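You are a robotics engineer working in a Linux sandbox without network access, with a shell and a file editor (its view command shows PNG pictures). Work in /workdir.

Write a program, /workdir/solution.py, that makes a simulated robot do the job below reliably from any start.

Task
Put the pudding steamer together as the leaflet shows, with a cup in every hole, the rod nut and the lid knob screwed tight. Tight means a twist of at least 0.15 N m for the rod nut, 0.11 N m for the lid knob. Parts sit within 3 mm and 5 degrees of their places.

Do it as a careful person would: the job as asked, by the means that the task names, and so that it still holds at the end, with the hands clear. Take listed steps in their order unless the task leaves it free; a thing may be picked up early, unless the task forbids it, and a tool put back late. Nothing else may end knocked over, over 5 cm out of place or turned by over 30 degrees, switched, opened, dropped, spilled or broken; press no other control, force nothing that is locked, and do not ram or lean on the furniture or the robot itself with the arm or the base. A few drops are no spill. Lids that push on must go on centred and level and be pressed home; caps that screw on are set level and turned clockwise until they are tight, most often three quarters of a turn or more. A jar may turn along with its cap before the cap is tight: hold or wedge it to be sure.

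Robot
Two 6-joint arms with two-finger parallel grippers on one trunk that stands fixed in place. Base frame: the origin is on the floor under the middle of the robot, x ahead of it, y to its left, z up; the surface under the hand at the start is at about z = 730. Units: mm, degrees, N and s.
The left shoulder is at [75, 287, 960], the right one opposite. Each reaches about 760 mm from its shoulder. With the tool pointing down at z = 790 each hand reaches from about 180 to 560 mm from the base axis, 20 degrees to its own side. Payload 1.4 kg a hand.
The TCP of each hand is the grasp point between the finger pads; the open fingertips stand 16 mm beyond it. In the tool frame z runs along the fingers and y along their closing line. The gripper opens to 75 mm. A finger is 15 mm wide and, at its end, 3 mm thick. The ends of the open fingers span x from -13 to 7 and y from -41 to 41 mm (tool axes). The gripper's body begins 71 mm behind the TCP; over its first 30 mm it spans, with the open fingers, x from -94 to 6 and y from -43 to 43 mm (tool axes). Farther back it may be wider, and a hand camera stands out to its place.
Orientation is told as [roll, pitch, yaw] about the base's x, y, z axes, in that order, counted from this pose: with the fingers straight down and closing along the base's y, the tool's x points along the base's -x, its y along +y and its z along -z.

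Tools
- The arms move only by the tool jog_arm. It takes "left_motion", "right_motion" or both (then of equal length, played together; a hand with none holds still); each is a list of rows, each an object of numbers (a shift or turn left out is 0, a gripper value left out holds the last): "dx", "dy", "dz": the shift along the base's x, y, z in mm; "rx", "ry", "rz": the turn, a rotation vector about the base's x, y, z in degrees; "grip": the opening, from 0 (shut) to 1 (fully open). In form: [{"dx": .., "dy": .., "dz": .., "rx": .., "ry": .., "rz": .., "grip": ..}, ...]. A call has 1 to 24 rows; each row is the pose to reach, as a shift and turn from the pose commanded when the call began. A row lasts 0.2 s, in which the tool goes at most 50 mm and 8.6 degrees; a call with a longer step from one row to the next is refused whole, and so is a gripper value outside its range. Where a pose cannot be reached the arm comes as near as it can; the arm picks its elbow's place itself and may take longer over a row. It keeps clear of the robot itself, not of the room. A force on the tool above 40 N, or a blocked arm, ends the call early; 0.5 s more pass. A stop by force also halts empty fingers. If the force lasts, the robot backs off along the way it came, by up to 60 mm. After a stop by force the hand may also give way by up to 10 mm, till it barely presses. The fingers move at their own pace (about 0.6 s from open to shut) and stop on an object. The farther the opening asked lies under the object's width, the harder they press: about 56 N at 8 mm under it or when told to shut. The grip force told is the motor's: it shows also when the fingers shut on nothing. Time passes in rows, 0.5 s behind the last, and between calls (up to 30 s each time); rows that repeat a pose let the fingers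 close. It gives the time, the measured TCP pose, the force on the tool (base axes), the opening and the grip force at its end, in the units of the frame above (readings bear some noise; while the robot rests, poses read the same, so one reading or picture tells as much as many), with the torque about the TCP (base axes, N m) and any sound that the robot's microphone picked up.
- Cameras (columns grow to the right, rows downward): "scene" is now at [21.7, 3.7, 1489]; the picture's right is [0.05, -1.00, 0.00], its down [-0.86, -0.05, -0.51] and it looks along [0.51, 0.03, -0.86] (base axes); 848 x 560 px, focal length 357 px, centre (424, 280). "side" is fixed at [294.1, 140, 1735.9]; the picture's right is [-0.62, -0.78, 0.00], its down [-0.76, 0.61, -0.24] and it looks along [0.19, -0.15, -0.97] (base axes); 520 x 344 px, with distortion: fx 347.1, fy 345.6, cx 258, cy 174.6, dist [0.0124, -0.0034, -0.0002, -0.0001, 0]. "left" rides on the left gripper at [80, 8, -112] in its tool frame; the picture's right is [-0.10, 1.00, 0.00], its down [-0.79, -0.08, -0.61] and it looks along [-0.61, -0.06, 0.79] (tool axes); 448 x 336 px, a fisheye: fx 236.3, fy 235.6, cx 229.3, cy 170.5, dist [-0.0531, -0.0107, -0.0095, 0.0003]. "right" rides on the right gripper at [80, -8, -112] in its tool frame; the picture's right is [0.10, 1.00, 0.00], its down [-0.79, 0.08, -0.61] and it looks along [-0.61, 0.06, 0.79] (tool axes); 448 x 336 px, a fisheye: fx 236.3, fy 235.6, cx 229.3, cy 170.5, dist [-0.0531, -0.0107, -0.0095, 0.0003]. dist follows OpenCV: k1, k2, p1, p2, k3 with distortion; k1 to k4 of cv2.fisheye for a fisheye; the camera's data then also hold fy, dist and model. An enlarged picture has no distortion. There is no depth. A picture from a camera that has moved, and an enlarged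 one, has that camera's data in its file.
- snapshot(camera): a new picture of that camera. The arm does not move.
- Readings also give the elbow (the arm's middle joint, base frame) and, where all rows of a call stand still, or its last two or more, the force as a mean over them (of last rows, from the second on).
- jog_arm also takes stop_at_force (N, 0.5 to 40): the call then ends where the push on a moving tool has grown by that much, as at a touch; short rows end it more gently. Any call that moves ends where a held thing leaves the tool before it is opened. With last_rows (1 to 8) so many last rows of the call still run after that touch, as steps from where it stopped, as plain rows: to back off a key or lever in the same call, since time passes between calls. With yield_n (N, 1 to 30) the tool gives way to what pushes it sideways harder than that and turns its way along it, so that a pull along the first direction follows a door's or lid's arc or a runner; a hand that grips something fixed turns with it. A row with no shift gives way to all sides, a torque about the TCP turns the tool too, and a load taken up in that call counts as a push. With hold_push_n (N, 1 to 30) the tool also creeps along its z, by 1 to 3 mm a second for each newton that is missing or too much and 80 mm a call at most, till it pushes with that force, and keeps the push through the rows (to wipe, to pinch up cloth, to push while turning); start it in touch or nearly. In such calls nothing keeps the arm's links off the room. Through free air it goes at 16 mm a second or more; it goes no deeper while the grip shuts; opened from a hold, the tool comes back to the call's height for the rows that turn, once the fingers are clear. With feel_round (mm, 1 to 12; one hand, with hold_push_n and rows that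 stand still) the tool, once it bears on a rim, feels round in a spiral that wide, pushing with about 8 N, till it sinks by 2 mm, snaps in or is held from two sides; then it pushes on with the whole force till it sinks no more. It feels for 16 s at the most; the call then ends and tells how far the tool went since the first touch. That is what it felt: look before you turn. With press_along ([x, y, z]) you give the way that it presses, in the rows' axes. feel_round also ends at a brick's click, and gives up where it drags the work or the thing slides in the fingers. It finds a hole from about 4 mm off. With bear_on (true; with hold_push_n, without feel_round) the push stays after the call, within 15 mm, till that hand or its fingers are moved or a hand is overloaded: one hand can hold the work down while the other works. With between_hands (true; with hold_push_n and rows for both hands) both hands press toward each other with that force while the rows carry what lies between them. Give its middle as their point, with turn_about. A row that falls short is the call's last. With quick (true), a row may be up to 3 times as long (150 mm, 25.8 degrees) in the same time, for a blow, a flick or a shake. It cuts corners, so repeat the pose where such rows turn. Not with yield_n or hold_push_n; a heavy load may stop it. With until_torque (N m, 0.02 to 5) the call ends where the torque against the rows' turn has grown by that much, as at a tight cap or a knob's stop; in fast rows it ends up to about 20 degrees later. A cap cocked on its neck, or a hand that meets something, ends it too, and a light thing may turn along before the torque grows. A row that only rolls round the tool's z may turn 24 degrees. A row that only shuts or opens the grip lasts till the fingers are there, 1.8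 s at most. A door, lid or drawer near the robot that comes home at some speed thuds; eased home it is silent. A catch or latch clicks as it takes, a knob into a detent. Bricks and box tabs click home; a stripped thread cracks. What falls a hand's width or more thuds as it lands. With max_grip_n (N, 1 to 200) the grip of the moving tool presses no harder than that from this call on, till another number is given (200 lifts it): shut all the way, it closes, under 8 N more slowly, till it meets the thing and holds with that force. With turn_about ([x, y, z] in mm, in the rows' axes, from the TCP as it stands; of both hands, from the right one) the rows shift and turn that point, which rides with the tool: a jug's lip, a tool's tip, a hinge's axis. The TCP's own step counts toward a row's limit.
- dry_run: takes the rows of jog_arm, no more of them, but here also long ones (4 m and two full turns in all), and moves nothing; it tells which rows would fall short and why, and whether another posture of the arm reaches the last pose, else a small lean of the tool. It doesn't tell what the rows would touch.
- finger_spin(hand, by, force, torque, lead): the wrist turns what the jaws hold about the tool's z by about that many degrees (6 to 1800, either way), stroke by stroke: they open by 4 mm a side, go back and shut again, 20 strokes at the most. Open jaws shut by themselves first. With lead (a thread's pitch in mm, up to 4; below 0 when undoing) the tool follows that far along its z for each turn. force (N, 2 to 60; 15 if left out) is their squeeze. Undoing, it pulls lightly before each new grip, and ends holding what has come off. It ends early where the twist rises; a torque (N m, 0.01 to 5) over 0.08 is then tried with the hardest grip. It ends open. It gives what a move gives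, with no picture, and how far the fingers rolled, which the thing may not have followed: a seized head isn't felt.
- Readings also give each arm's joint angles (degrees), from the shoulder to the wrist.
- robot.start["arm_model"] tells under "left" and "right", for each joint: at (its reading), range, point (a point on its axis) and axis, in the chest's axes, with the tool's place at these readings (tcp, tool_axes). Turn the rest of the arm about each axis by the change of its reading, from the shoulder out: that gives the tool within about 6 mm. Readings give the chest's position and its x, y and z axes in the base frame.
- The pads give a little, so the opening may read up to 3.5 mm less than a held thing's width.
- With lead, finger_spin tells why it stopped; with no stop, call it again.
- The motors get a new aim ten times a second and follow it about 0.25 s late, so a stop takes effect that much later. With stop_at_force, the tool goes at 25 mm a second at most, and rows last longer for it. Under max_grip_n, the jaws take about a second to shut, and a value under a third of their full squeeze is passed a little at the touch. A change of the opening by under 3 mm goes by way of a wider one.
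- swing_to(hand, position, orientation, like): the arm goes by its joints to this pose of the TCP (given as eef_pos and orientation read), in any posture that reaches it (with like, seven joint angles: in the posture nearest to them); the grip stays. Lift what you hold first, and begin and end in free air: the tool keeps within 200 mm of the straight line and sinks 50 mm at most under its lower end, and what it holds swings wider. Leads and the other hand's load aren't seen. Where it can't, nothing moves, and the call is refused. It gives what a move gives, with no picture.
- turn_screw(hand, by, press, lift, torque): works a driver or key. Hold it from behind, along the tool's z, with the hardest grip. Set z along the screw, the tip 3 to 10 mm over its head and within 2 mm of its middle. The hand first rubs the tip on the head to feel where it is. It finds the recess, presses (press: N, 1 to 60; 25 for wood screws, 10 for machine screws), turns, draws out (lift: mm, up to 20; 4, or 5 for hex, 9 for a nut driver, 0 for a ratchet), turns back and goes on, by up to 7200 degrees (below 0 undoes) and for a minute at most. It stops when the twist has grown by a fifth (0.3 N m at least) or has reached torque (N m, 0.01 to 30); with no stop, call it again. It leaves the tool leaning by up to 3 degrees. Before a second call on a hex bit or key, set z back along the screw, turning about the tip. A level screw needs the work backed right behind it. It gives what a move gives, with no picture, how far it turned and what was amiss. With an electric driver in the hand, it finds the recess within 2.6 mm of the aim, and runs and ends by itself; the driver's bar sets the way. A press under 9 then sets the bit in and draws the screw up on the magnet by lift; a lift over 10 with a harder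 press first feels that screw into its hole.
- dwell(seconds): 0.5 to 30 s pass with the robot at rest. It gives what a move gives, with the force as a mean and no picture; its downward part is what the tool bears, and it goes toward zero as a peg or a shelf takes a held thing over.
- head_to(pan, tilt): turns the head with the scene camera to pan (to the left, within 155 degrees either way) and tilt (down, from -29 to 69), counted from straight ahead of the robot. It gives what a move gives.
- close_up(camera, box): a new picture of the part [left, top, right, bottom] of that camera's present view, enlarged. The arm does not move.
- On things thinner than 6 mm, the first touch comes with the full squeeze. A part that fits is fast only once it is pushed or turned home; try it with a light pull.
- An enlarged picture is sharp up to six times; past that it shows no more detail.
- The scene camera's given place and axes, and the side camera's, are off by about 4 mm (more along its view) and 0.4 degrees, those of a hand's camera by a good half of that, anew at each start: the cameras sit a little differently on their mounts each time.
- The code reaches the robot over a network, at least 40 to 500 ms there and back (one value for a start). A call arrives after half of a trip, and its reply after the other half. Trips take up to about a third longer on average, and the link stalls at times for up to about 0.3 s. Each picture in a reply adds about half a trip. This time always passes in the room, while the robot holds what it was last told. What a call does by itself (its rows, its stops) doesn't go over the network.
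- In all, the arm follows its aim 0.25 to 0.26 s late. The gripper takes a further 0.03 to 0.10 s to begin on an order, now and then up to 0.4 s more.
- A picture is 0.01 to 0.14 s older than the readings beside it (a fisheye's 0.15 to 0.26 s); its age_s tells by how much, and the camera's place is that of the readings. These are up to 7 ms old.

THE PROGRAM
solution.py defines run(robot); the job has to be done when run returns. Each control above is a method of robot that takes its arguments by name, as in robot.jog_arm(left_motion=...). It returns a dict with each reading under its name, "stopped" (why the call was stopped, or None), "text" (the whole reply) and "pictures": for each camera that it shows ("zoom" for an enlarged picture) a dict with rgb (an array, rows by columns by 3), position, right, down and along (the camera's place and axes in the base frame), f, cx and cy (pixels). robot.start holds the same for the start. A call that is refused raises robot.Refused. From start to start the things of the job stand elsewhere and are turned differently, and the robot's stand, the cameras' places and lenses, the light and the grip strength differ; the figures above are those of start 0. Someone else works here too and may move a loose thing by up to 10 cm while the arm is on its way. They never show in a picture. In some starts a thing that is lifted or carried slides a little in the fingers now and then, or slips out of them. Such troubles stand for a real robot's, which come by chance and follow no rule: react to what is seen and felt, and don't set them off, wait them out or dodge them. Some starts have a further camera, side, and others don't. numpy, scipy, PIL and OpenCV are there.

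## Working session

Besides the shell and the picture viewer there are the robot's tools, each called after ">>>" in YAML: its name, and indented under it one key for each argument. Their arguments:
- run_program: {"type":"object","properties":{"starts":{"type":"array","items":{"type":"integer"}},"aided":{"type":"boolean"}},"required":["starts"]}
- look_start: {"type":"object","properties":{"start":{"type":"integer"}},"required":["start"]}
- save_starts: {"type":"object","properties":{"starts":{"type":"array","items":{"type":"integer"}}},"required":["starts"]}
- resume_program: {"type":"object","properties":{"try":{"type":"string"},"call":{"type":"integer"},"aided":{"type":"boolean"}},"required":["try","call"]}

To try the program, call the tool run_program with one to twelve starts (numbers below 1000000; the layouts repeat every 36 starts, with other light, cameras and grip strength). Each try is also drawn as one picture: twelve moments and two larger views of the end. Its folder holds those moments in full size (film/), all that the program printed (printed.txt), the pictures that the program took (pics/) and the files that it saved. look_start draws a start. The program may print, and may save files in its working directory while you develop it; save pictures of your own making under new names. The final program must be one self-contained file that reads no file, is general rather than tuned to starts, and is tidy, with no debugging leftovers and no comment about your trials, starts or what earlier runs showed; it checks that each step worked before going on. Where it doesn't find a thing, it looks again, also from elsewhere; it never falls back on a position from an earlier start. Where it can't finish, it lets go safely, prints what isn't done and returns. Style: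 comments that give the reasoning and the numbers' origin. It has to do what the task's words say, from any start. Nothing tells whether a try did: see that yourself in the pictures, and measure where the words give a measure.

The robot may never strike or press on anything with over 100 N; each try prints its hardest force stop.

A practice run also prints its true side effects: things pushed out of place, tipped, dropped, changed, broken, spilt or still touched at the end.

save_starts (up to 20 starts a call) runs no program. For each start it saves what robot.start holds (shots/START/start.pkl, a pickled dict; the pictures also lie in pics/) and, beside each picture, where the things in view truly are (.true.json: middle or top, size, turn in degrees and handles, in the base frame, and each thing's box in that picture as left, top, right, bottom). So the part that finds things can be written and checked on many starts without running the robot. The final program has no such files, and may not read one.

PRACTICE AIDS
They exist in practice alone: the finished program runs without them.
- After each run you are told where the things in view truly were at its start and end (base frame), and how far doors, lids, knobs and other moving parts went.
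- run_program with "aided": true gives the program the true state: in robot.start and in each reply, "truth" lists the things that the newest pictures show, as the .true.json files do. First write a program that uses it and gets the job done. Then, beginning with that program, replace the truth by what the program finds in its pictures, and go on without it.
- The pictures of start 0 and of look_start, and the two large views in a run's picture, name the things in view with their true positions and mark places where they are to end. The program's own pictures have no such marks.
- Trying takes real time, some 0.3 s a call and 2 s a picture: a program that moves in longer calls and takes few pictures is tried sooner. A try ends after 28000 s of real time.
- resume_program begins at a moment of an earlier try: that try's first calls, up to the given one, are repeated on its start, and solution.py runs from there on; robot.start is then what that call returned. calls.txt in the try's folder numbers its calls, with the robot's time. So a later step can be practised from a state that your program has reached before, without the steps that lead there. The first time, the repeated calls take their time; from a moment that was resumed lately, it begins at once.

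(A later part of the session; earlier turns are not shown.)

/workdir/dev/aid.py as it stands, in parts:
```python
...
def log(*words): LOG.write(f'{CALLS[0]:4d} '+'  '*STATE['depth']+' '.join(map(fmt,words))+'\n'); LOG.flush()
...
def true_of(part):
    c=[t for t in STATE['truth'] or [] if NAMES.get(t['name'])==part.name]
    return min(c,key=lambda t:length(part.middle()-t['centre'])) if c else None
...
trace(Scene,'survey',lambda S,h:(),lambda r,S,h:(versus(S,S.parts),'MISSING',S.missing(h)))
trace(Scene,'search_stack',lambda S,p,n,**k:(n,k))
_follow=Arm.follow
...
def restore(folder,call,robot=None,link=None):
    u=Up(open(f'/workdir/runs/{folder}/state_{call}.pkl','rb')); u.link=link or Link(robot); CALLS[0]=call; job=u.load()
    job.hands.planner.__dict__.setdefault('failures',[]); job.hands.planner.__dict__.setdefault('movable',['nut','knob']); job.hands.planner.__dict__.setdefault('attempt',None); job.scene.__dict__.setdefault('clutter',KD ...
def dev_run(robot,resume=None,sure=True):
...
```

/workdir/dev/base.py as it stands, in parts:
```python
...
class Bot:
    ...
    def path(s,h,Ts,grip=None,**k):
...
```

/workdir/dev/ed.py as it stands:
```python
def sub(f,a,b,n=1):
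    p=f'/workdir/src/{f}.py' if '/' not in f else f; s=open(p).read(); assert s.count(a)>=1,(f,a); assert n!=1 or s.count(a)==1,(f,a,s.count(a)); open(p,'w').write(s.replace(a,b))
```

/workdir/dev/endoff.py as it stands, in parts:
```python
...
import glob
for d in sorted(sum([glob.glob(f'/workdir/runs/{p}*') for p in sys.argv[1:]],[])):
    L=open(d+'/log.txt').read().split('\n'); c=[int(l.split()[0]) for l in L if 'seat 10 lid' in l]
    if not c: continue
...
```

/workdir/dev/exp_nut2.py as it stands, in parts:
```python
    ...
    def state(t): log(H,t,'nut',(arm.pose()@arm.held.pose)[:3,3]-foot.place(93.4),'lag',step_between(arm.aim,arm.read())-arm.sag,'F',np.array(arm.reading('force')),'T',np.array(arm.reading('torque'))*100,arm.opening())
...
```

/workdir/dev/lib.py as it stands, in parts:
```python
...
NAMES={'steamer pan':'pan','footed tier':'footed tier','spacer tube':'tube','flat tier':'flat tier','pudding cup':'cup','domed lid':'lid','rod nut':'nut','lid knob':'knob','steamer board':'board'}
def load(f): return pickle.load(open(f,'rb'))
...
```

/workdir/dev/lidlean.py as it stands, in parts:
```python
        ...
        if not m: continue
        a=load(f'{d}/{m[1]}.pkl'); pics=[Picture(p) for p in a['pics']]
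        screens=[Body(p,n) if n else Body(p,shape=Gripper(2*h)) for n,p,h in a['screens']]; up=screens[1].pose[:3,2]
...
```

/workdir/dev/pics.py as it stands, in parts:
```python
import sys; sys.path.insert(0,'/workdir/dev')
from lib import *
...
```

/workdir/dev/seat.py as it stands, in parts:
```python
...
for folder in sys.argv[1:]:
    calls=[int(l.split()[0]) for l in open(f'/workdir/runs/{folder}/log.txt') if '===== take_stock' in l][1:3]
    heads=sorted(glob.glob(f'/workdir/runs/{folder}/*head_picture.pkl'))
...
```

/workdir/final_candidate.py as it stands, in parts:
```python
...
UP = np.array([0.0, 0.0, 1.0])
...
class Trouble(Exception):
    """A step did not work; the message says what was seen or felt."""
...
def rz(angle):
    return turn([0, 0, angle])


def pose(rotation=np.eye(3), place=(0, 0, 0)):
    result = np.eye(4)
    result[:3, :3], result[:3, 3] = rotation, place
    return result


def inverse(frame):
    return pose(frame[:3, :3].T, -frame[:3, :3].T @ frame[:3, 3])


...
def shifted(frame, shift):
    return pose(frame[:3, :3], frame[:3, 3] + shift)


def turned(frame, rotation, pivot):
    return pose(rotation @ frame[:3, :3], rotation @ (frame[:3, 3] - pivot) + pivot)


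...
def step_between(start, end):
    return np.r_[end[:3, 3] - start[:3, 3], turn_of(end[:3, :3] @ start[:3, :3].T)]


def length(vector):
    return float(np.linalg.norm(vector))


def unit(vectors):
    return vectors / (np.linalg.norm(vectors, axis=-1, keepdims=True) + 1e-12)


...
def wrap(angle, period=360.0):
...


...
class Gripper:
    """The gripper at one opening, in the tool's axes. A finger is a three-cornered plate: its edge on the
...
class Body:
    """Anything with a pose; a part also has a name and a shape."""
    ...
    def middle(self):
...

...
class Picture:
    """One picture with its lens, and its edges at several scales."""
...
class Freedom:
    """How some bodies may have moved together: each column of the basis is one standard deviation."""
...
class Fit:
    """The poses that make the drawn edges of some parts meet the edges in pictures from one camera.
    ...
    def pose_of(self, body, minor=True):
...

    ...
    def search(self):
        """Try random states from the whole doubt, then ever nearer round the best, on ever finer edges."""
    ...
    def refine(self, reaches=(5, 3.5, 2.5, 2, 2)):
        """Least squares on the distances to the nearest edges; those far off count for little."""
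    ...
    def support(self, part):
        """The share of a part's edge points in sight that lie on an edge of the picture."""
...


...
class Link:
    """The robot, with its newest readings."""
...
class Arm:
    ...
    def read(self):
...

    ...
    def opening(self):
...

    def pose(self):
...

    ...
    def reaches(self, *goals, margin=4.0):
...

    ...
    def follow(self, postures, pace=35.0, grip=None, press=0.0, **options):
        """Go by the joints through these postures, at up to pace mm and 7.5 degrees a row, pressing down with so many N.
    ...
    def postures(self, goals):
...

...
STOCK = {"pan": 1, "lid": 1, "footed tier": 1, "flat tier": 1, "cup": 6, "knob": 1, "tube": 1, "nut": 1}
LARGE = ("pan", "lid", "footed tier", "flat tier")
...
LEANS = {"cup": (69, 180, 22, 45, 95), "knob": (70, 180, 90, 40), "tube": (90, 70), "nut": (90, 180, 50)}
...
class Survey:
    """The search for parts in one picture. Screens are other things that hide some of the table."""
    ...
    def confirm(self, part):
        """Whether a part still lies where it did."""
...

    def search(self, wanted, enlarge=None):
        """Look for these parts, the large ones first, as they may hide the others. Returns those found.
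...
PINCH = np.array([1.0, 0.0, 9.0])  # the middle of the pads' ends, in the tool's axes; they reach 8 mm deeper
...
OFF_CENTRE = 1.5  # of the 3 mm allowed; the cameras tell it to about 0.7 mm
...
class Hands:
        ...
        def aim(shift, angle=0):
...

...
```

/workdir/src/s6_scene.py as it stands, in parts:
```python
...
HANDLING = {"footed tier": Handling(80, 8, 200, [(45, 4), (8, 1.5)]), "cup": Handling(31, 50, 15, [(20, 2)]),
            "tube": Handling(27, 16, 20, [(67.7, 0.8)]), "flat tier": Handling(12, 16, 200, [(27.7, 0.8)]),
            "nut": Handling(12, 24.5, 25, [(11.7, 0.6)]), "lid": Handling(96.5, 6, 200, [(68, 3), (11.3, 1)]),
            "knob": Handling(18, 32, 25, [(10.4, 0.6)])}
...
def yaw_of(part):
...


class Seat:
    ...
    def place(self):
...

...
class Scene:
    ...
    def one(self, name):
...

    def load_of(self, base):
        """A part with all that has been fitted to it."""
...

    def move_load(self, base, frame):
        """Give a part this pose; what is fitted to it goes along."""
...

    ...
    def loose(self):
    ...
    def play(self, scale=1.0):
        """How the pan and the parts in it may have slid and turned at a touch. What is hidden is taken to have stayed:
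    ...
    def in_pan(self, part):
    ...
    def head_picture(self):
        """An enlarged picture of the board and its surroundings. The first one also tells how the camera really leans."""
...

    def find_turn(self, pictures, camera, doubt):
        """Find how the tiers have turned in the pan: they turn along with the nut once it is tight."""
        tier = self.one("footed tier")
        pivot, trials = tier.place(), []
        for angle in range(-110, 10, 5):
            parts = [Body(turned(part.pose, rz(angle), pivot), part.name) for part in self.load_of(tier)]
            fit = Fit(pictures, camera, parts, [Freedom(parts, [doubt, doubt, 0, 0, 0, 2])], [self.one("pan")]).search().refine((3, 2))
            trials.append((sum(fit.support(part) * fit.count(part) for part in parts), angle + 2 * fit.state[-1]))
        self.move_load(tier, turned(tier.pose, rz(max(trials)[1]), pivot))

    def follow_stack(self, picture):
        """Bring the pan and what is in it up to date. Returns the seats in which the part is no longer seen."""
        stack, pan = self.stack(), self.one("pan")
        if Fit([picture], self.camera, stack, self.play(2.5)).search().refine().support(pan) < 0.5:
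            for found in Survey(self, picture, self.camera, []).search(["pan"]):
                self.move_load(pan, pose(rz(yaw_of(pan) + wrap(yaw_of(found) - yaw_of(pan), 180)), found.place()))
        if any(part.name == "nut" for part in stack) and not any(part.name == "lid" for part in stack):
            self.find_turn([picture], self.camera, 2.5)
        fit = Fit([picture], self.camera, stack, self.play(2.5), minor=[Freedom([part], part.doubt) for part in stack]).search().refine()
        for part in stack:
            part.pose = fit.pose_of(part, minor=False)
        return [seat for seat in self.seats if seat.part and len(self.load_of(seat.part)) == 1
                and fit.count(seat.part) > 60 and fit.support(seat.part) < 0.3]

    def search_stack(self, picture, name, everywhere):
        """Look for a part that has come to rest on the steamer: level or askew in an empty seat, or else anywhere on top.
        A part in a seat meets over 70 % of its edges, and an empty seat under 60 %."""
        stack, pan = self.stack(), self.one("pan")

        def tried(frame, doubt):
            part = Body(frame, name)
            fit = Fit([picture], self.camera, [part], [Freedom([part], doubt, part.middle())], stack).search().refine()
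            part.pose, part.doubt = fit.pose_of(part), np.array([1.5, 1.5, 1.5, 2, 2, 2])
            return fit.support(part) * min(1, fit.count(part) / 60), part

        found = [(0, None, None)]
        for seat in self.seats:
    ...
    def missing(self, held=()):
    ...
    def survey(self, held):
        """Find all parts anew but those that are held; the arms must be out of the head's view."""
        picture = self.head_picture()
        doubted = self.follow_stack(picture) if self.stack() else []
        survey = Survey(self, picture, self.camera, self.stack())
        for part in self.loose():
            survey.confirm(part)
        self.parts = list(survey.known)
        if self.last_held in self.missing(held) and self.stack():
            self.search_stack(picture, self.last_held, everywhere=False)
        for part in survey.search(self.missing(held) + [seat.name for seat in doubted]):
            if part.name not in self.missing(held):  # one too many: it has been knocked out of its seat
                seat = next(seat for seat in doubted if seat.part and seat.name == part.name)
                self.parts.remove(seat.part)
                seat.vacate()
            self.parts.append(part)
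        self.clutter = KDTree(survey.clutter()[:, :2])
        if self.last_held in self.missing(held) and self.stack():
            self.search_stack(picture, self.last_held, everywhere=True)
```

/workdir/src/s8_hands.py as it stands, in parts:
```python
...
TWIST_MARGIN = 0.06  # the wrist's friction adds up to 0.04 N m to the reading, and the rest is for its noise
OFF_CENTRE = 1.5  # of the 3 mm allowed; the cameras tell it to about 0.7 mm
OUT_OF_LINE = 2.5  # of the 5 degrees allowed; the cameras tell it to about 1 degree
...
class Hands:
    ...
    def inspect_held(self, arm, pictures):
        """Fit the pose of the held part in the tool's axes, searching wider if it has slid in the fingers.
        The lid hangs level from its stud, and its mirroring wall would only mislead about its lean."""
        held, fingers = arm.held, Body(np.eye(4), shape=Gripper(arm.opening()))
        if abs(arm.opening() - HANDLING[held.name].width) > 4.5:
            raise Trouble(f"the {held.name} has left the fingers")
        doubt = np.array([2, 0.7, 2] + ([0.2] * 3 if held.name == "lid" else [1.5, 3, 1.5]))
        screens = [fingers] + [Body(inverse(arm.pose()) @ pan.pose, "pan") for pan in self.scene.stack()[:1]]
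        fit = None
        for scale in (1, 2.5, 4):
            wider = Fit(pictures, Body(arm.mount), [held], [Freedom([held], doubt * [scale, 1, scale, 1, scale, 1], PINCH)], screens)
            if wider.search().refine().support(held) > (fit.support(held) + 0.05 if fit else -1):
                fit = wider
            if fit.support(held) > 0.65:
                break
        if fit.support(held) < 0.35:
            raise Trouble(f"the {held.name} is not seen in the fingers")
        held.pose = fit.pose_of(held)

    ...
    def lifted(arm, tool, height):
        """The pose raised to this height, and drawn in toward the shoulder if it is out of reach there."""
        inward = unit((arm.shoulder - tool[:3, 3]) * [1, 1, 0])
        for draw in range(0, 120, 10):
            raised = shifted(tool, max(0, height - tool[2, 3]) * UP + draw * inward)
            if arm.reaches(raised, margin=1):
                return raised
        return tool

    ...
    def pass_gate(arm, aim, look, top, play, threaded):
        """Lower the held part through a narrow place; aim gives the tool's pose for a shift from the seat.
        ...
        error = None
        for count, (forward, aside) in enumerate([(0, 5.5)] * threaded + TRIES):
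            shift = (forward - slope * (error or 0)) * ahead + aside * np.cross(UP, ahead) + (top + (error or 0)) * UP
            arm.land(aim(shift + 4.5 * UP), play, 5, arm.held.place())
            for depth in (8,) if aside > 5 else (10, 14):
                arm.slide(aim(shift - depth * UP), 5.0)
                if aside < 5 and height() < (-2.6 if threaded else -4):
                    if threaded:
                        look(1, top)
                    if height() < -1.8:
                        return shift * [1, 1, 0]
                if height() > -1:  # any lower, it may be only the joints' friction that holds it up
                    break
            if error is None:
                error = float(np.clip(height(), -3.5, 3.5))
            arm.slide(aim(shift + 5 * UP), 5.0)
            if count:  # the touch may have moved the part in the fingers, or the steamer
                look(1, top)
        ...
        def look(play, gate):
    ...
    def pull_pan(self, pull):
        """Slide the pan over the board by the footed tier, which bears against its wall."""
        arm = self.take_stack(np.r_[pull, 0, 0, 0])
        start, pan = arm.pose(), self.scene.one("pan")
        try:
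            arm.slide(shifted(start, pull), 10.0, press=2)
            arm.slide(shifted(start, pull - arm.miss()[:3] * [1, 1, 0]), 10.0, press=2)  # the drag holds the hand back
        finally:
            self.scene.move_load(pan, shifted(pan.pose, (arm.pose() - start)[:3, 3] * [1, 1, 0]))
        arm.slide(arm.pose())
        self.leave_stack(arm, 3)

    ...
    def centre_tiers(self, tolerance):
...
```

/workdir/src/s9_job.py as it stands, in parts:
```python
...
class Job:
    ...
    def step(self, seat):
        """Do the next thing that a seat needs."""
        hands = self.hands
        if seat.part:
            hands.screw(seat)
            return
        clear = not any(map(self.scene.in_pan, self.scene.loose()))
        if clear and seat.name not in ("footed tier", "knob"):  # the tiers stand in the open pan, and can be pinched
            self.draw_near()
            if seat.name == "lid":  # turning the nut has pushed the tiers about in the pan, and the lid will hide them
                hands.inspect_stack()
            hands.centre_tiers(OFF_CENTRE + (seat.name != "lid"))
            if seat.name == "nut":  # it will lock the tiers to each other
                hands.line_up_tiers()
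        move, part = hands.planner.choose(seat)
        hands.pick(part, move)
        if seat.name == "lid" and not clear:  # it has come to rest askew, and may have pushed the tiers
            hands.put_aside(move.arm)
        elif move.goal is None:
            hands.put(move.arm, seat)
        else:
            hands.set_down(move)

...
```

```bash
cd /workdir/dev; cat > /tmp/e.py <<'EOF'
import sys; sys.path.insert(0,'/workdir/dev')
from ed import sub
s=open('/workdir/src/s6_scene.py').read()
a=s.index('    def find_turn('); b=s.index('    def search_stack(')
s=s[:a]+'''    def find_turn(self, pictures, camera, doubt):
        """Find how far the upper tier has turned: at a knock, or along with the tight nut, which ties the lower one to it.
        A tier that meets under 40 % of its edges at any turn is hidden by something, and is taken to have stayed."""
        fitted = [part.name for part in self.stack()]
        tier = self.one("flat tier" if "flat tier" in fitted and "nut" not in fitted else "footed tier")
        pivot, trials = tier.place(), []
        for angle in range(-60, 60, 5):
            parts = [Body(turned(part.pose, rz(angle), pivot), part.name) for part in self.load_of(tier)]
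            fit = Fit(pictures, camera, parts, [Freedom(parts, [doubt, doubt, 0, 0, 0, 2])], [self.one("pan")]).search().refine((3, 2))
            trials.append((sum(fit.support(part) * fit.count(part) for part in parts), sum(map(fit.count, parts)), angle + 2 * fit.state[-1]))
        met, count, angle = max(trials)
        if met > 0.4 * count:
            self.move_load(tier, turned(tier.pose, rz(angle), pivot))

    def follow_pan(self, picture):
        """Find where the pan has got to, with all that is in it."""
        pan = self.one("pan")
        fit = Fit([picture], self.camera, self.stack(), self.play(2.5)).search().refine()
        if fit.support(pan) > 0.5:
            self.move_load(pan, shifted(pan.pose, fit.pose_of(pan)[:3, 3] - pan.place()))
        else:
            for found in Survey(self, picture, self.camera, []).search(["pan"]):
                self.move_load(pan, pose(rz(yaw_of(pan) + wrap(yaw_of(found) - yaw_of(pan), 180)), found.place()))

    def follow_stack(self, picture):
        """Bring what is in the pan up to date. Returns the seats that are in sight, but no longer show their part."""
        stack, covers = self.stack(), list(filter(self.in_pan, self.loose()))
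        if len(stack) > 1 and not covers and not any(part.name == "lid" for part in stack):
            self.find_turn([picture], self.camera, 2.5)
        fit = Fit([picture], self.camera, stack, self.play(2.5), covers, [Freedom([part], part.doubt) for part in stack]).search().refine()
        for part in stack:
            part.pose = fit.pose_of(part, minor=False)
        return [seat for seat in self.seats if seat.part and len(self.load_of(seat.part)) == 1 and fit.count(seat.part) > 60
                and fit.support(seat.part) < 0.3 and fit.support(self.one(seat.base)) > 0.4]

'''+s[b:]
open('/workdir/src/s6_scene.py','w').write(s)
sub('s6_scene','''        picture = self.head_picture()
        doubted = self.follow_stack(picture) if self.stack() else []
        survey = Survey(self, picture, self.camera, self.stack())
        for part in self.loose():
            survey.confirm(part)
        self.parts = list(survey.known)
        if self.last_held in self.missing(held) and self.stack():
            self.search_stack(picture, self.last_held, everywhere=False)
        for part in survey.search(''','''        def seek_last_held(names, everywhere):
            if self.stack() and self.last_held in names and self.last_held in self.missing(held):
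                self.search_stack(picture, self.last_held, everywhere)

        picture = self.head_picture()
        if self.stack():
            self.follow_pan(picture)
        survey = Survey(self, picture, self.camera, self.stack())
        for part in self.loose():
            survey.confirm(part)
        self.parts = list(survey.known)
        seek_last_held(LARGE, everywhere=False)  # first, as a large part would hide the others
        doubted = self.follow_stack(picture) if self.stack() else []
        seek_last_held(LEANS, everywhere=False)
        survey = Survey(self, picture, self.camera, self.parts)
        for part in survey.search(''')
sub('s6_scene','''        if self.last_held in self.missing(held) and self.stack():
            self.search_stack(picture, self.last_held, everywhere=True)
''','''        seek_last_held(STOCK, everywhere=True)
''')
sub('s8_hands','''        """Fit the pose of the held part in the tool's axes, searching wider if it has slid in the fingers.
        The lid hangs level from its stud, and its mirroring wall would only mislead about its lean."""
        held, fingers = arm.held, Body(np.eye(4), shape=Gripper(arm.opening()))
        if abs(arm.opening() - HANDLING[held.name].width) > 4.5:
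            raise Trouble(f"the {held.name} has left the fingers")
        doubt = np.array([2, 0.7, 2] + ([0.2] * 3 if held.name == "lid" else [1.5, 3, 1.5]))
        screens = [fingers] + [Body(inverse(arm.pose()) @ pan.pose, "pan") for pan in self.scene.stack()[:1]]
        fit = None
        for scale in (1, 2.5, 4):
            wider = Fit(pictures, Body(arm.mount), [held], [Freedom([held], doubt * [scale, 1, scale, 1, scale, 1], PINCH)], screens)
            if wider.search().refine().support(held) > (fit.support(held) + 0.05 if fit else -1):
                fit = wider
            if fit.support(held) > 0.65:
                break
        if fit.support(held) < 0.35:
            raise Trouble(f"the {held.name} is not seen in the fingers")
        held.pose''','''        """Fit the pose of the held part in the tool's axes, searching wider if it has slid in the fingers. The lid's
        mirroring wall misleads about its lean by up to 2 degrees, so it is taken to hang as before unless it has swung farther."""
        held, fingers = arm.held, Body(np.eye(4), shape=Gripper(arm.opening()))
        if abs(arm.opening() - HANDLING[held.name].width) > 4.5:
            raise Trouble(f"the {held.name} has left the fingers")
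        screens = [fingers] + [Body(inverse(arm.pose()) @ pan.pose, "pan") for pan in self.scene.stack()[:1]]

        def fitted(slide, pitch):
            roll = 0.2 if held.name == "lid" else 1.5
            freedom = Freedom([held], [slide, 0.7, slide, roll, pitch, roll], PINCH)
            return Fit(pictures, Body(arm.mount), [held], [freedom], screens).search().refine()

        fit = fitted(2, 3)
        for scale in (2.5, 4):
            if fit.support(held) < 0.65 and (wider := fitted(2 * scale, 3 * scale)).support(held) > fit.support(held) + 0.05:
                fit = wider
        if fit.support(held) < 0.35:
            raise Trouble(f"the {held.name} is not seen in the fingers")
        if held.name == "lid" and (abs(step_between(held.pose, fit.pose_of(held))) < 3).all():
            fit = fitted(2, 0.2)
        held.pose''')
sub('s8_hands','''            look(1, top)
            shift = self.pass_gate(''','''            before = held.place()
            look(1, top)
            if seat.name == "lid" and top < gates[0][0] and length(held.place() - before) > 4:  # it has 6 mm of room round the tiers
                arm.follow(arm.postures([aim(rise * UP) for rise in np.linspace(top + 8, hover, 8)]), 8.0)
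                raise Trouble("the lid has swung in the fingers, and may have pushed the tiers")
            shift = self.pass_gate(''')
sub('s8_hands','if arm.reaches(raised, margin=1):','if arm.reaches(raised, margin=1) and arm.reaches(raised, margin=0):')
sub('s8_hands','OFF_CENTRE = 1.5 ','OFF_CENTRE = 1.2 ')
sub('s8_hands','''(arm.pose() - start)[:3, 3] * [1, 1, 0]))
''','''(arm.pose() - start)[:3, 3] * [1, 1, 0]))
            pan.pose[:2, 3] = (self.scene.one("footed tier").place() - 3 * unit(pull))[:2]  # it trails by the tier's play
''')
sub('s9_job','''            hands.centre_tiers(OFF_CENTRE + (seat.name != "lid"))
''','''            hands.centre_tiers(OFF_CENTRE if seat.name == "lid" else 2 * OFF_CENTRE)
''')
EOF
python3 /tmp/e.py; cd ..; python3 dev/build.py; grep -n 'follow_stack\|find_turn' dev/*.py | cut -c1-150; ls runs/047_start22/state_*.pkl | xargs -n1 basename | tr '\n' ' '; ls dev
```

```text
unused arg edges_from frame
unused arg edges_from eye
undefined set()
2317 lines; longest 149
dev/aid.py:28:    if who not in ('adjust','find_turn','find_board','tried'): note(who,self)
dev/seat.py:24:        S.follow_stack(pic)
state_0.pkl state_1008.pkl state_1057.pkl state_106.pkl state_1102.pkl state_1135.pkl state_163.pkl state_190.pkl state_223.pkl state_233.pkl state_263.pkl state_27.pkl state_289.pkl state_301.pkl state_311.pkl state_338.pkl state_358.pkl state_386.pkl state_467.pkl state_63.pkl state_676.pkl state_707.pkl state_717.pkl state_766.pkl state_774.pkl state_797.pkl state_836.pkl state_885.pkl state_928.pkl state_967.pkl __pycache__
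a.py
aid.py
b.py
ba.py
base.py
blk.py
build.py
bundle.pkl
dims.py
ed.py
endoff.py
err0.py
err1.py
err2.py
err3.py
exp_nut1.py
exp_nut2.py
fit0.py
fit1.py
gates.py
gates2.py
gates3.py
geo1.py
hist.py
hist2.py
kin.py
lib.py
lidfit.py
lidfit2.py
lidlean.py
mk.sh
mont.py
odd.py
off.py
offs.py
pics.py
plan.py
plan2.py
plan3.py
plan4.py
range.py
refit.py
rnd.py
seat.py
stiff.py
sv.py
sv2.py
t1.py
t10.py
t11.py
t12.py
t13.py
t16.py
t17.py
t2.py
t3.py
t4.py
t5.py
t6.py
t7.py
t8.py
t9.py
tr6.py
tw.py
yaws.py
yaws2.py
```

```bash
cd /workdir/dev; cat > resurvey.py <<'EOF'
import sys,glob,re,os; sys.path.insert(0,'/workdir/dev'); os.makedirs('/tmp/rs',exist_ok=True); os.chdir('/tmp/rs')
from aid import *
import aid
aid.note=lambda *a:None
for d in sorted(sum([glob.glob(f'/workdir/runs/{p}*') for p in sys.argv[1:]],[])):
    if not os.path.exists(d+'/log.txt'): continue
    L=open(d+'/log.txt').read().split('\n'); n=0
    for i,l in enumerate(L):
        if '===== take_stock' not in l or int(l.split()[0])==0: continue
        c=int(l.split()[0]); m=next((m for x in L[i:] for m in [re.search(r'\* (\d+_\d+_head_picture)',x)] if m),None)
        n+=1
        if not m or n>5 or any('=====' in x and int(x.split()[0])==c for x in L[i+1:]): continue
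        try: job=restore(os.path.basename(d),c,link=Link.__new__(Link))
        except Exception as e: print(d,c,'skip',repr(e)[:50]); continue
        a=load(f'{d}/{m[1]}.pkl'); S=job.scene; STATE['truth']=a['truth']
        if not a['truth']: continue
        def hp(self): self.board.pose=a['parts'][0][2]; return Picture(a['pics'][0])
        Scene.head_picture=hp; t=time.time()
        why=L[i-1].split('TROUBLE')[-1][:60] if 'TROUBLE' in L[i-1] else 'end'
        held=[arm.held for arm in job.hands.arms if arm.held and 'left the' not in L[i-1]]
        before=''.join('x' if s.part else '.' for s in S.seats); S.survey(held)
        errs=[(length(p.middle()-true_of(p)['centre']-(S.one('pan').middle()-true_of(S.one('pan'))['centre'])),p.name) for p in S.parts if true_of(p) and true_of(S.one('pan'))]
        T={NAMES.get(t['name']):t for t in a['truth']}
        y=['%.0f'%wrap(yaw_of(S.one(k))-T[k]['yaw']-90,120) for k in ('footed tier','flat tier') if k in T and any(p.name==k for p in S.stack())]
        print(d[-12:],c,why,'|',before,''.join('x' if s.part else '.' for s in S.seats),'missing',S.missing(held),'worst %.0f %s'%max(errs or [(0,'')]),'yaw',y,[p.name for p in S.loose() if S.in_pan(p)],'%.0fs'%(time.time()-t),flush=True)
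EOF
(timeout 560 python3 resurvey.py 047 045 041 > /tmp/r1.txt 2>&1 &) ; timeout 560 python3 resurvey.py 036 037 038 039 > /tmp/r2.txt 2>&1; sleep 20; cat /tmp/r1.txt /tmp/r2.txt
```

```text
/041_start41 795 end | xxxxxxxxxxxx xxxxxxxxxxxx missing [] worst 2 cup yaw ['1', '2'] [] 1s
/041_start75 798 end | xxxxxxxxxxxx xxxxxxxxxxxx missing [] worst 7 cup yaw ['-9', '-1'] [] 1s
/041_start77 292  in pull_pan the fingers closed to 16 mm on the footed tier | xxxxxxxx.... xxxxxxxx.... missing [] worst 1 cup yaw ['1', '0'] [] 2s
/041_start77 309  in pull_pan the fingers closed to 16 mm on the footed tier | xxxxxxxx.... xxxxxxxx.... missing [] worst 1 flat tier yaw ['0', '0'] [] 2s
/041_start77 817 end | xxxxxxxxxxxx xxxxxxxxxxxx missing [] worst 3 cup yaw ['-4', '-1'] [] 1s
/041_start82 235  in look_at the cup is not where it was expected: 0% of its  | xxxxxx...... xxxxxx...... missing [] worst 1 tube yaw ['1', '-0'] [] 3s
/041_start82 811 end | xxxxxxxxxxxx xxxxxxxxxxxx missing [] worst 5 cup yaw ['0', '1'] [] 1s
Traceback (most recent call last):
  File "/workdir/dev/resurvey.py", line 21, in <module>
    before=''.join('x' if s.part else '.' for s in S.seats); S.survey(held)
                                                             ~~~~~~~~^^^^^^
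  File "/workdir/dev/aid.py", line 57, in g
    try: r=f(*a,**k)
           ~^^^^^^^^
  File "/workdir/src/s6_scene.py", line 251, in survey
    seek_last_held(LEANS, everywhere=False)
    ~~~~~~~~~~~~~~^^^^^^^^^^^^^^^^^^^^^^^^^
  File "/workdir/src/s6_scene.py", line 240, in seek_last_held
    self.search_stack(picture, self.last_held, everywhere)
    ~~~~~~~~~~~~~~~~~^^^^^^^^^^^^^^^^^^^^^^^^^^^^^^^^^^^^^
  File "/workdir/dev/aid.py", line 56, in g
    if before: log(name,*before(*a,**k)); STATE['depth']+=1
                         ~~~~~~^^^^^^^^
TypeError: <lambda>() takes 3 positional arguments but 4 were given
```

```bash
cd /workdir/dev; sed -i "s/trace(Scene,'search_stack',lambda S,p,n,\*\*k:(n,k))/trace(Scene,'search_stack',lambda S,p,n,*a,**k:(n,a,k))/" aid.py; ls ../runs | tr '\n' ' '; echo; timeout 270 python3 resurvey.py 047 045 > /tmp/r1.txt 2>&1 & timeout 270 python3 resurvey.py 02 03 > /tmp/r2.txt 2>&1; wait; cat /tmp/r1.txt; tail -50 /tmp/r2.txt | cut -c1-200
```

```text
002_start0 003_start0 004_start0 004_start6 005_start6 006_start6 007_start6 008_start6 009_start0 010_start1 010_start10 010_start12 010_start15 010_start16 010_start17 010_start18 010_start19 010_start3 010_start8 011_start10 012_start10 013_start10 014_start10 015_start10 016_start10 017_start10 018_start10 019_start10 020_start10 021_start10 022_start10 023_start10 024_start10 025_start10 026_start10 027_start10 028_start36 028_start37 028_start39 028_start40 028_start44 028_start46 028_start48 028_start50 028_start51 028_start52 028_start53 028_start55 029_start1 029_start10 029_start6 029_start8 030_start11 030_start15 030_start16 030_start3 031_start3 032_start11 032_start15 032_start16 032_start3 033_start10 033_start11 033_start12 033_start3 034_start14 034_start17 034_start18 034_start19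 035_start17 036_start17 037_start17 038_start17 039_start17 040_start36 040_start40 040_start41 040_start49 041_start41 041_start75 041_start77 041_start82 042_start41 043_start41 044_start41 045_start113 045_start42 045_start44 045_start47 046_start20 046_start21 046_start22 046_start23 047_start22 047_start56 047_start57 047_start59 
045_start113 72  in travel the right arm stopped: stopped in row 16 (right h | x........... x........... missing [] worst 3 cup yaw ['-0'] [] 3s
045_start113 223  in look_at the flat tier is not where it was expected: 5% o | xxxxx....... xxxxx....... missing [] worst 3 flat tier yaw ['-0'] [] 2s
045_start113 838 end | xxxxxxxxxxxx xxxxxxxxxxxx missing [] worst 5 cup yaw ['4', '4'] [] 1s
/045_start42 225  in look_at the cup is not where it was expected: 2% of its  | xxxxxx...... xxxxxx...... missing [] worst 4 lid yaw ['-1', '-1'] [] 3s
/045_start42 821 end | xxxxxxxxxxxx xxxxxxxxxxxx missing [] worst 3 cup yaw ['-0', '2'] [] 1s
/045_start44 838 end | xxxxxxxxxxxx xxxxxxxxxxxx missing [] worst 1 cup yaw ['0', '0'] [] 1s
/045_start47 831 end | xxxxxxxxxxxx xxxxxxxxxxxx missing [] worst 3 cup yaw ['-2', '-0'] [] 1s
/047_start22 223  in travel the right arm cannot reach [ 591. -188.  883.] | xxxxx....... xxxxx....... missing [] worst 2 lid yaw ['1'] [] 2s
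/047_start22 301  in travel the left arm stopped: stopped in row 9 (left hand | xxxxxxx..... xxxxxxx..... missing [] worst 2 lid yaw ['1', '1'] [] 4s
/047_start22 707  in look_at the lid is not where it was expected: 11% of its | xxxxxxxxxx.. xxxxxxxxxx.. missing [] worst 2 lid yaw ['0', '1'] [] 3s
/047_start22 766  in put the lid sits 6 mm off its seat and leans by 3 degree | xxxxxxxxxx.. xxxxxxxxxx.. missing [] worst 3 cup yaw ['0', '1'] ['lid'] 2s
/047_start22 774 end | xxxxxx.xxx.. xxxxxx.xxx.. missing ['cup'] worst 14 cup yaw ['13', '13'] ['lid'] 15s
/047_start56 647  in see_stack the pan is not where it was expected | xxxxxxxxxx.. xxxxxxxxxx.. missing [] worst 3 cup yaw ['-2', '2'] [] 3s
/047_start56 903 end | xxxxxxxxxxxx xxxxxxxxxxxx missing [] worst 2 cup yaw ['-2', '1'] [] 1s
/047_start57 891 end | xxxxxxxxxxxx xxxxxxxxxxxx missing [] worst 2 cup yaw ['-2', '0'] [] 1s
/047_start59 211  in pick the flat tier has left the fingers | xxxxx....... xxxxx....... missing [] worst 2 flat tier yaw ['-0'] [] 6s
/047_start59 212  in slide the right arm stopped: stopped in row 1 (right han | xxxxx....... xxxxx....... missing [] worst 2 flat tier yaw ['-0'] [] 5s
/047_start59 878 end | xxxxxxxxxxxx xxxxxxxxxxxx missing [] worst 9 cup yaw ['-1', '0'] [] 1s
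Traceback (most recent call last):
  File "/workdir/dev/resurvey.py", line 21, in <module>
    before=''.join('x' if s.part else '.' for s in S.seats); S.survey(held)
                                                             ~~~~~~~~^^^^^^
  File "/workdir/dev/aid.py", line 57, in g
    try: r=f(*a,**k)
           ~^^^^^^^^
  File "/workdir/src/s6_scene.py", line 249, in survey
    seek_last_held(LARGE, everywhere=False)  # first, as a large part would hide the others
    ~~~~~~~~~~~~~~^^^^^^^^^^^^^^^^^^^^^^^^^
  File "/workdir/src/s6_scene.py", line 239, in seek_last_held
    if self.stack() and self.last_held in names and self.last_held in self.missing(held):
                        ^^^^^^^^^^^^^^
AttributeError: 'Scene' object has no attribute 'last_held'
```

```bash
cd /workdir/dev; sed -i "s/job.scene.__dict__.setdefault('clutter'/job.scene.__dict__.setdefault('last_held',None); job.scene.__dict__.setdefault('ruled_out',[]); job.scene.__dict__.setdefault('clutter'/" aid.py; sed -i 's/        if not m or n>5/        if "TROUBLE" not in L[i-1] or not m or n>4/' resurvey.py; timeout 500 python3 resurvey.py 028 029 > /tmp/r1.txt 2>&1 & timeout 500 python3 resurvey.py 03 > /tmp/r2.txt 2>&1; wait; cat /tmp/r1.txt /tmp/r2.txt | sed -E 's/ in [a-z_]+ / /' | cut -c1-180
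```

```text
s/029_start1 142  the fingers closed to 57 mm on the cup | xxx......... xxx......... missing [] worst 2 cup yaw ['-0'] [] 4s
/029_start10 196  the flat tier is stuck 15 mm above its seat | xxxxx....... xxxxx....... missing [] worst 2 lid yaw ['-0'] [] 3s
/029_start10 694  the fingers closed to 39 mm on the knob | xxxxxxxxxxxx xxxxxxxxxxxx missing [] worst 10 cup yaw ['-13', '2'] [] 2s
s/029_start6 248  the fingers closed to 59 mm on the cup | xxxxxx...... xxxxxx...... missing [] worst 7 cup yaw ['7', '0'] [] 3s
s/029_start6 601  the left arm stopped: stopped in row 12 (left han | xxxxxxxxxx.. xxxxxxxxxx.. missing [] worst 11 cup yaw ['-15', '-0'] [] 5s
s/029_start8 29  the footed tier is not where it was expected: 4% | ............ ............ missing [] worst 4 nut yaw [] [] 3s
s/029_start8 268  the fingers closed to 56 mm on the cup | xxxxxx...... xxxxxx...... missing [] worst 4 cup yaw ['-0', '-0'] [] 4s
s/029_start8 868  the right arm stopped: stopped in row 18 (right h | xxxxxxxxxxxx xxxxxxxxxxxx missing [] worst 5 cup yaw ['3', '6'] [] 1s
/030_start11 290  the cup cannot be brought to its seat as it is held | xxxxxx...... xxxxxx...... missing [] worst 2 knob yaw ['-0', '0'] [] 3s
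/030_start11 315  the cup cannot be brought to its seat as it is held | xxxxxx...... xxxxxx...... missing [] worst 2 knob yaw ['0', '0'] [] 3s
/030_start11 340  the cup cannot be brought to its seat as it is held | xxxxxx...... xxxxxx...... missing [] worst 2 knob yaw ['0', '0'] [] 2s
/030_start11 365  the cup cannot be brought to its seat as it is held | xxxxxx...... xxxxxx...... missing [] worst 2 flat tier yaw ['0', '0'] [] 3s
/030_start16 132  the fingers came to rest 6 mm from their pl | xx.......... xx.......... missing [] worst 2 flat tier yaw ['-0'] [] 3s
/030_start16 437  the fingers came to rest 3 mm from their place on  | xxxxxxxxxx.. xxxxxxxxxx.. missing [] worst 6 cup yaw ['-7', '-1'] [] 4s
/030_start16 639  the fingers came to rest 3 mm from their pl | xxxxxxxxxx.. xxxxxxxxxx.. missing [] worst 7 cup yaw ['-9', '0'] [] 5s
/030_start16 702  the fingers came to rest 4 mm from their pl | xxxxxxxxxx.. xxxxxxxxxx.. missing [] worst 7 cup yaw ['-8', '1'] [] 2s
s/030_start3 276  the fingers came to rest 10 mm from their place on  | xxxxxxxx.... xxxxxxxx.... missing [] worst 2 lid yaw ['-1', '-0'] [] 2s
s/030_start3 304  the fingers came to rest 9 mm from their place on t | xxxxxxxx.... xxxxxxxx.... missing [] worst 2 lid yaw ['-1', '-0'] [] 2s
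s/030_start3 332  the fingers came to rest 9 mm from their place on t | xxxxxxxx.... xxxxxxxx.... missing [] worst 2 lid yaw ['-1', '-0'] [] 2s
s/030_start3 360  the fingers came to rest 9 mm from their place on t | xxxxxxxx.... xxxxxxxx.... missing [] worst 2 lid yaw ['-1', '-0'] [] 2s
/032_start11 191  the cup sits 4 mm off its seat and leans by 2 degree | xxx......... xxxx........ missing [] worst 2 knob yaw ['0'] [] 2s
/032_start11 309  the cup is not where it was expected: 30% of its | xxx......... xxx......... missing [] worst 231 cup yaw ['-0'] ['cup'] 15s
/032_start11 327  the footed tier is not where it was expected: 37 | xxx......... xxx......... missing [] worst 274 cup yaw ['-1'] ['cup'] 15s
/032_start11 338  the footed tier is not where it was expected: 40 | xxx......... xxx......... missing [] worst 7 cup yaw ['-1'] ['cup', 'cup'] 24s
/032_start15 67  the right arm stopped: stopped in row 9 (right ha | ............ ............ missing [] worst 2 nut yaw [] [] 6s
/032_start15 137  the right arm stopped: stopped in row 10 (right h | x........... x........... missing [] worst 2 nut yaw ['-0'] [] 3s
/032_start15 696  the left arm stopped: stopped in row 7 (left hand) | xxxxxxxxxx.. xxxxxxxxxx.. missing [] worst 2 cup yaw ['-1', '-0'] [] 3s
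s/032_start3 164  the cup is not where it was expected: 0% of its  | xxx......... xxx......... missing [] worst 2 lid yaw ['0'] [] 4s
s/032_start3 320  the left hand's camera does not show what was ex | xxxxxxxx.... xxxxxxxx.... missing [] worst 2 cup yaw ['-1', '0'] [] 3s
s/032_start3 338  the left hand's camera does not show what was ex | xxxxxxxx.... xxxxxxxx.... missing [] worst 2 lid yaw ['-0', '0'] [] 2s
s/032_start3 355  the left hand's camera does not show what was ex | xxxxxxxx.... xxxxxxxx.... missing [] worst 2 lid yaw ['-0', '0'] [] 2s
/033_start10 278  the right hand's camera does not show what was e | xxxxxxxxx... xxxxxxxxx... missing [] worst 2 lid yaw ['0', '0'] [] 2s
/033_start10 295  the right hand's camera does not show what was e | xxxxxxxxx... xxxxxxxxx... missing [] worst 2 lid yaw ['0', '0'] [] 2s
/033_start11 224  the fingers closed to 13 mm on the footed tier | xxxxx....... xxxxx....... missing [] worst 2 cup yaw ['0'] [] 2s
/033_start11 599  the right arm stopped: stopped in row 3 (right h | xxxxxxxxxx.. xxxxxxxxxx.. missing [] worst 2 knob yaw ['-1', '2'] [] 2s
/033_start11 620  the left arm stopped: stopped in row 3 (left han | xxxxxxxxxx.. xxxxxxxxxx.. missing [] worst 2 knob yaw ['-1', '1'] [] 2s
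s/033_start3 325  the left arm stopped: row 1 (row 1: the arm would  | xxxxxxxxx... xxxxxxxxx... missing [] worst 2 lid yaw ['-0', '-0'] [] 2s
/034_start18 354  the cup is not where it was expected: 0% of its  | xxxxxxxx.... xxxxxxxx.... missing [] worst 2 cup yaw ['0', '1'] [] 3s
```

```bash
cd /workdir; cat > solution.py <<'EOF'
import sys; sys.path.insert(0,'/workdir/dev')
from aid import *
def run(robot):
    late=robot.start['clock']>1150
    dev_run(robot,('047_start22',766 if late else 717),not late)
EOF
```

```text
(no output)
```

>>> resume_program:
  try: "047_start22"
  call: 766
  aided: true

```text
start 22: the program ran to its end; ended at 1796 s after 416 calls; force stops 0; side effects: none; picture: runs/048_start22/film.png
truly, at the start (base frame, mm): steamer pan middle [590.0, 30.0, 765.0], turned -90.0 degrees; footed tier middle [423.0, 40.0, 788.0], turned -90.0 degrees; spacer tube middle [485.0, -128.0, 762.0], turned 66.0 degrees; flat tier middle [590.0, -192.0, 750.0], turned -90.0 degrees; pudding cup middle [382.0, 313.0, 758.0], turned 90.0 degrees; pudding cup middle [382.0, 232.0, 758.0], turned 90.0 degrees; pudding cup middle [322.0, 148.0, 752.0], turned 94.0 degrees; pudding cup middle [463.0, 313.0, 758.0], turned 90.0 degrees; pudding cup middle [463.0, 232.0, 758.0], turned 90.0 degrees; pudding cup middle [463.0, 151.0, 758.0], turned 90.0 degrees; domed lid middle [595.0, 252.0, 791.0], turned 90.0 degrees; rod nut middle [456.0, -221.0, 751.0], turned -102.0 degrees; lid knob middle [325.0, -100.0, 744.0], turned 85.0 degrees; steamer board middle [515.0, 30.0, 741.0], turned -90.0 degrees
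truly, at the end (base frame, mm): steamer pan middle [477.0, 1.0, 765.0], turned -90.0 degrees; footed tier middle [477.0, 2.0, 791.0], turned -90.0 degrees; spacer tube middle [476.0, 2.0, 790.0], turned 96.0 degrees; flat tier middle [477.0, 2.0, 818.0], turned -88.0 degrees; pudding cup middle [456.0, 37.0, 766.0], turned 37.0 degrees; pudding cup middle [457.0, -34.0, 766.0], turned 14.0 degrees; pudding cup middle [518.0, 2.0, 809.0], turned 95.0 degrees; pudding cup middle [519.0, 3.0, 766.0], turned 60.0 degrees; pudding cup middle [456.0, 35.0, 809.0], turned 53.0 degrees; pudding cup middle [460.0, -34.0, 809.0], turned 60.0 degrees; domed lid middle [476.0, 1.0, 825.0], turned 23.0 degrees; rod nut middle [477.0, 2.0, 836.0], turned -68.0 degrees; lid knob middle [476.0, 1.0, 878.0], turned 100.0 degrees; green t-shirt middle [486.0, 490.0, 760.0], its own corners (two of the hem, then the upper outer ends) [[507.0, 535.0, 736.0], [473.0, 483.0, 761.0], [575.0, 579.0, 736.0], [403.0, 520.0, 735.0]], the middle of its top edge [583.0, 410.0, 737.0], 20% lying open; folded maroon t-shirt middle [535.0, -423.0, 761.0], turned -89.0 degrees; folded grey t-shirt middle [543.0, -418.0, 740.0], turned -91.0 degrees
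Setback: the lid has swung in the fingers, and may have pushed the tiers.
The steamer is put together.
```

>>> resume_program:
  try: "047_start22"
  call: 717
  aided: true

```text
start 22: the program ran to its end; ended at 1501 s after 249 calls; force stops 0; side effects: none; picture: runs/049_start22/film.png
truly, at the start (base frame, mm): steamer pan middle [590.0, 30.0, 765.0], turned -90.0 degrees; footed tier middle [423.0, 40.0, 788.0], turned -90.0 degrees; spacer tube middle [485.0, -128.0, 762.0], turned 66.0 degrees; flat tier middle [590.0, -192.0, 750.0], turned -90.0 degrees; pudding cup middle [382.0, 313.0, 758.0], turned 90.0 degrees; pudding cup middle [382.0, 232.0, 758.0], turned 90.0 degrees; pudding cup middle [322.0, 148.0, 752.0], turned 94.0 degrees; pudding cup middle [463.0, 313.0, 758.0], turned 90.0 degrees; pudding cup middle [463.0, 232.0, 758.0], turned 90.0 degrees; pudding cup middle [463.0, 151.0, 758.0], turned 90.0 degrees; domed lid middle [595.0, 252.0, 791.0], turned 90.0 degrees; rod nut middle [456.0, -221.0, 751.0], turned -102.0 degrees; lid knob middle [325.0, -100.0, 744.0], turned 85.0 degrees; steamer board middle [515.0, 30.0, 741.0], turned -90.0 degrees
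truly, at the end (base frame, mm): steamer pan middle [480.0, -1.0, 765.0], turned -90.0 degrees; footed tier middle [479.0, 0.0, 791.0], turned -89.0 degrees; spacer tube middle [479.0, 0.0, 790.0], turned 96.0 degrees; flat tier middle [479.0, 0.0, 818.0], turned -88.0 degrees; pudding cup middle [458.0, 35.0, 766.0], turned 38.0 degrees; pudding cup middle [460.0, -36.0, 766.0], turned 14.0 degrees; pudding cup middle [522.0, 2.0, 809.0], turned 96.0 degrees; pudding cup middle [521.0, 1.0, 766.0], turned 60.0 degrees; pudding cup middle [459.0, 35.0, 809.0], turned 54.0 degrees; pudding cup middle [462.0, -37.0, 809.0], turned 61.0 degrees; domed lid middle [479.0, 0.0, 825.0], turned 78.0 degrees; rod nut middle [479.0, 0.0, 836.0], turned -68.0 degrees; lid knob middle [479.0, 0.0, 878.0], turned 112.0 degrees; green t-shirt middle [486.0, 490.0, 760.0], its own corners (two of the hem, then the upper outer ends) [[507.0, 535.0, 736.0], [473.0, 483.0, 761.0], [575.0, 579.0, 736.0], [403.0, 520.0, 735.0]], the middle of its top edge [583.0, 410.0, 737.0], 20% lying open; folded maroon t-shirt middle [535.0, -423.0, 761.0], turned -89.0 degrees; folded grey t-shirt middle [543.0, -418.0, 740.0], turned -91.0 degrees
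The steamer is put together.
```

```bash
cd /workdir; ls; ls runs | tail -20; grep -E '=====|TROUBLE|!!' runs/048_start22/log.txt | head -40
```

```text
dev
final_candidate.py
pics
runs
shots
solution.py
src
start0
041_start75
041_start77
041_start82
042_start41
043_start41
044_start41
045_start113
045_start42
045_start44
045_start47
046_start20
046_start21
046_start22
046_start23
047_start22
047_start56
047_start57
047_start59
048_start22
049_start22
 766 ===== take_stock clock 0 real 972
 774 ===== seat 10 lid clock 1176 real 984
 797 ===== seat 10 lid clock 1212 real 1025
 849   !! TROUBLE in put the lid has swung in the fingers, and may have pushed the tiers
 849 ===== take_stock clock 1287 real 1112
 867 ===== seat 10 lid clock 1312 real 1142
 953 ===== seat 11 knob clock 1421 real 1264
1029 ===== seat 11 knob clock 1524 real 1382
1174 ===== take_stock clock 1790 real 1807
1182 ===== end clock 1794 real 1819
```

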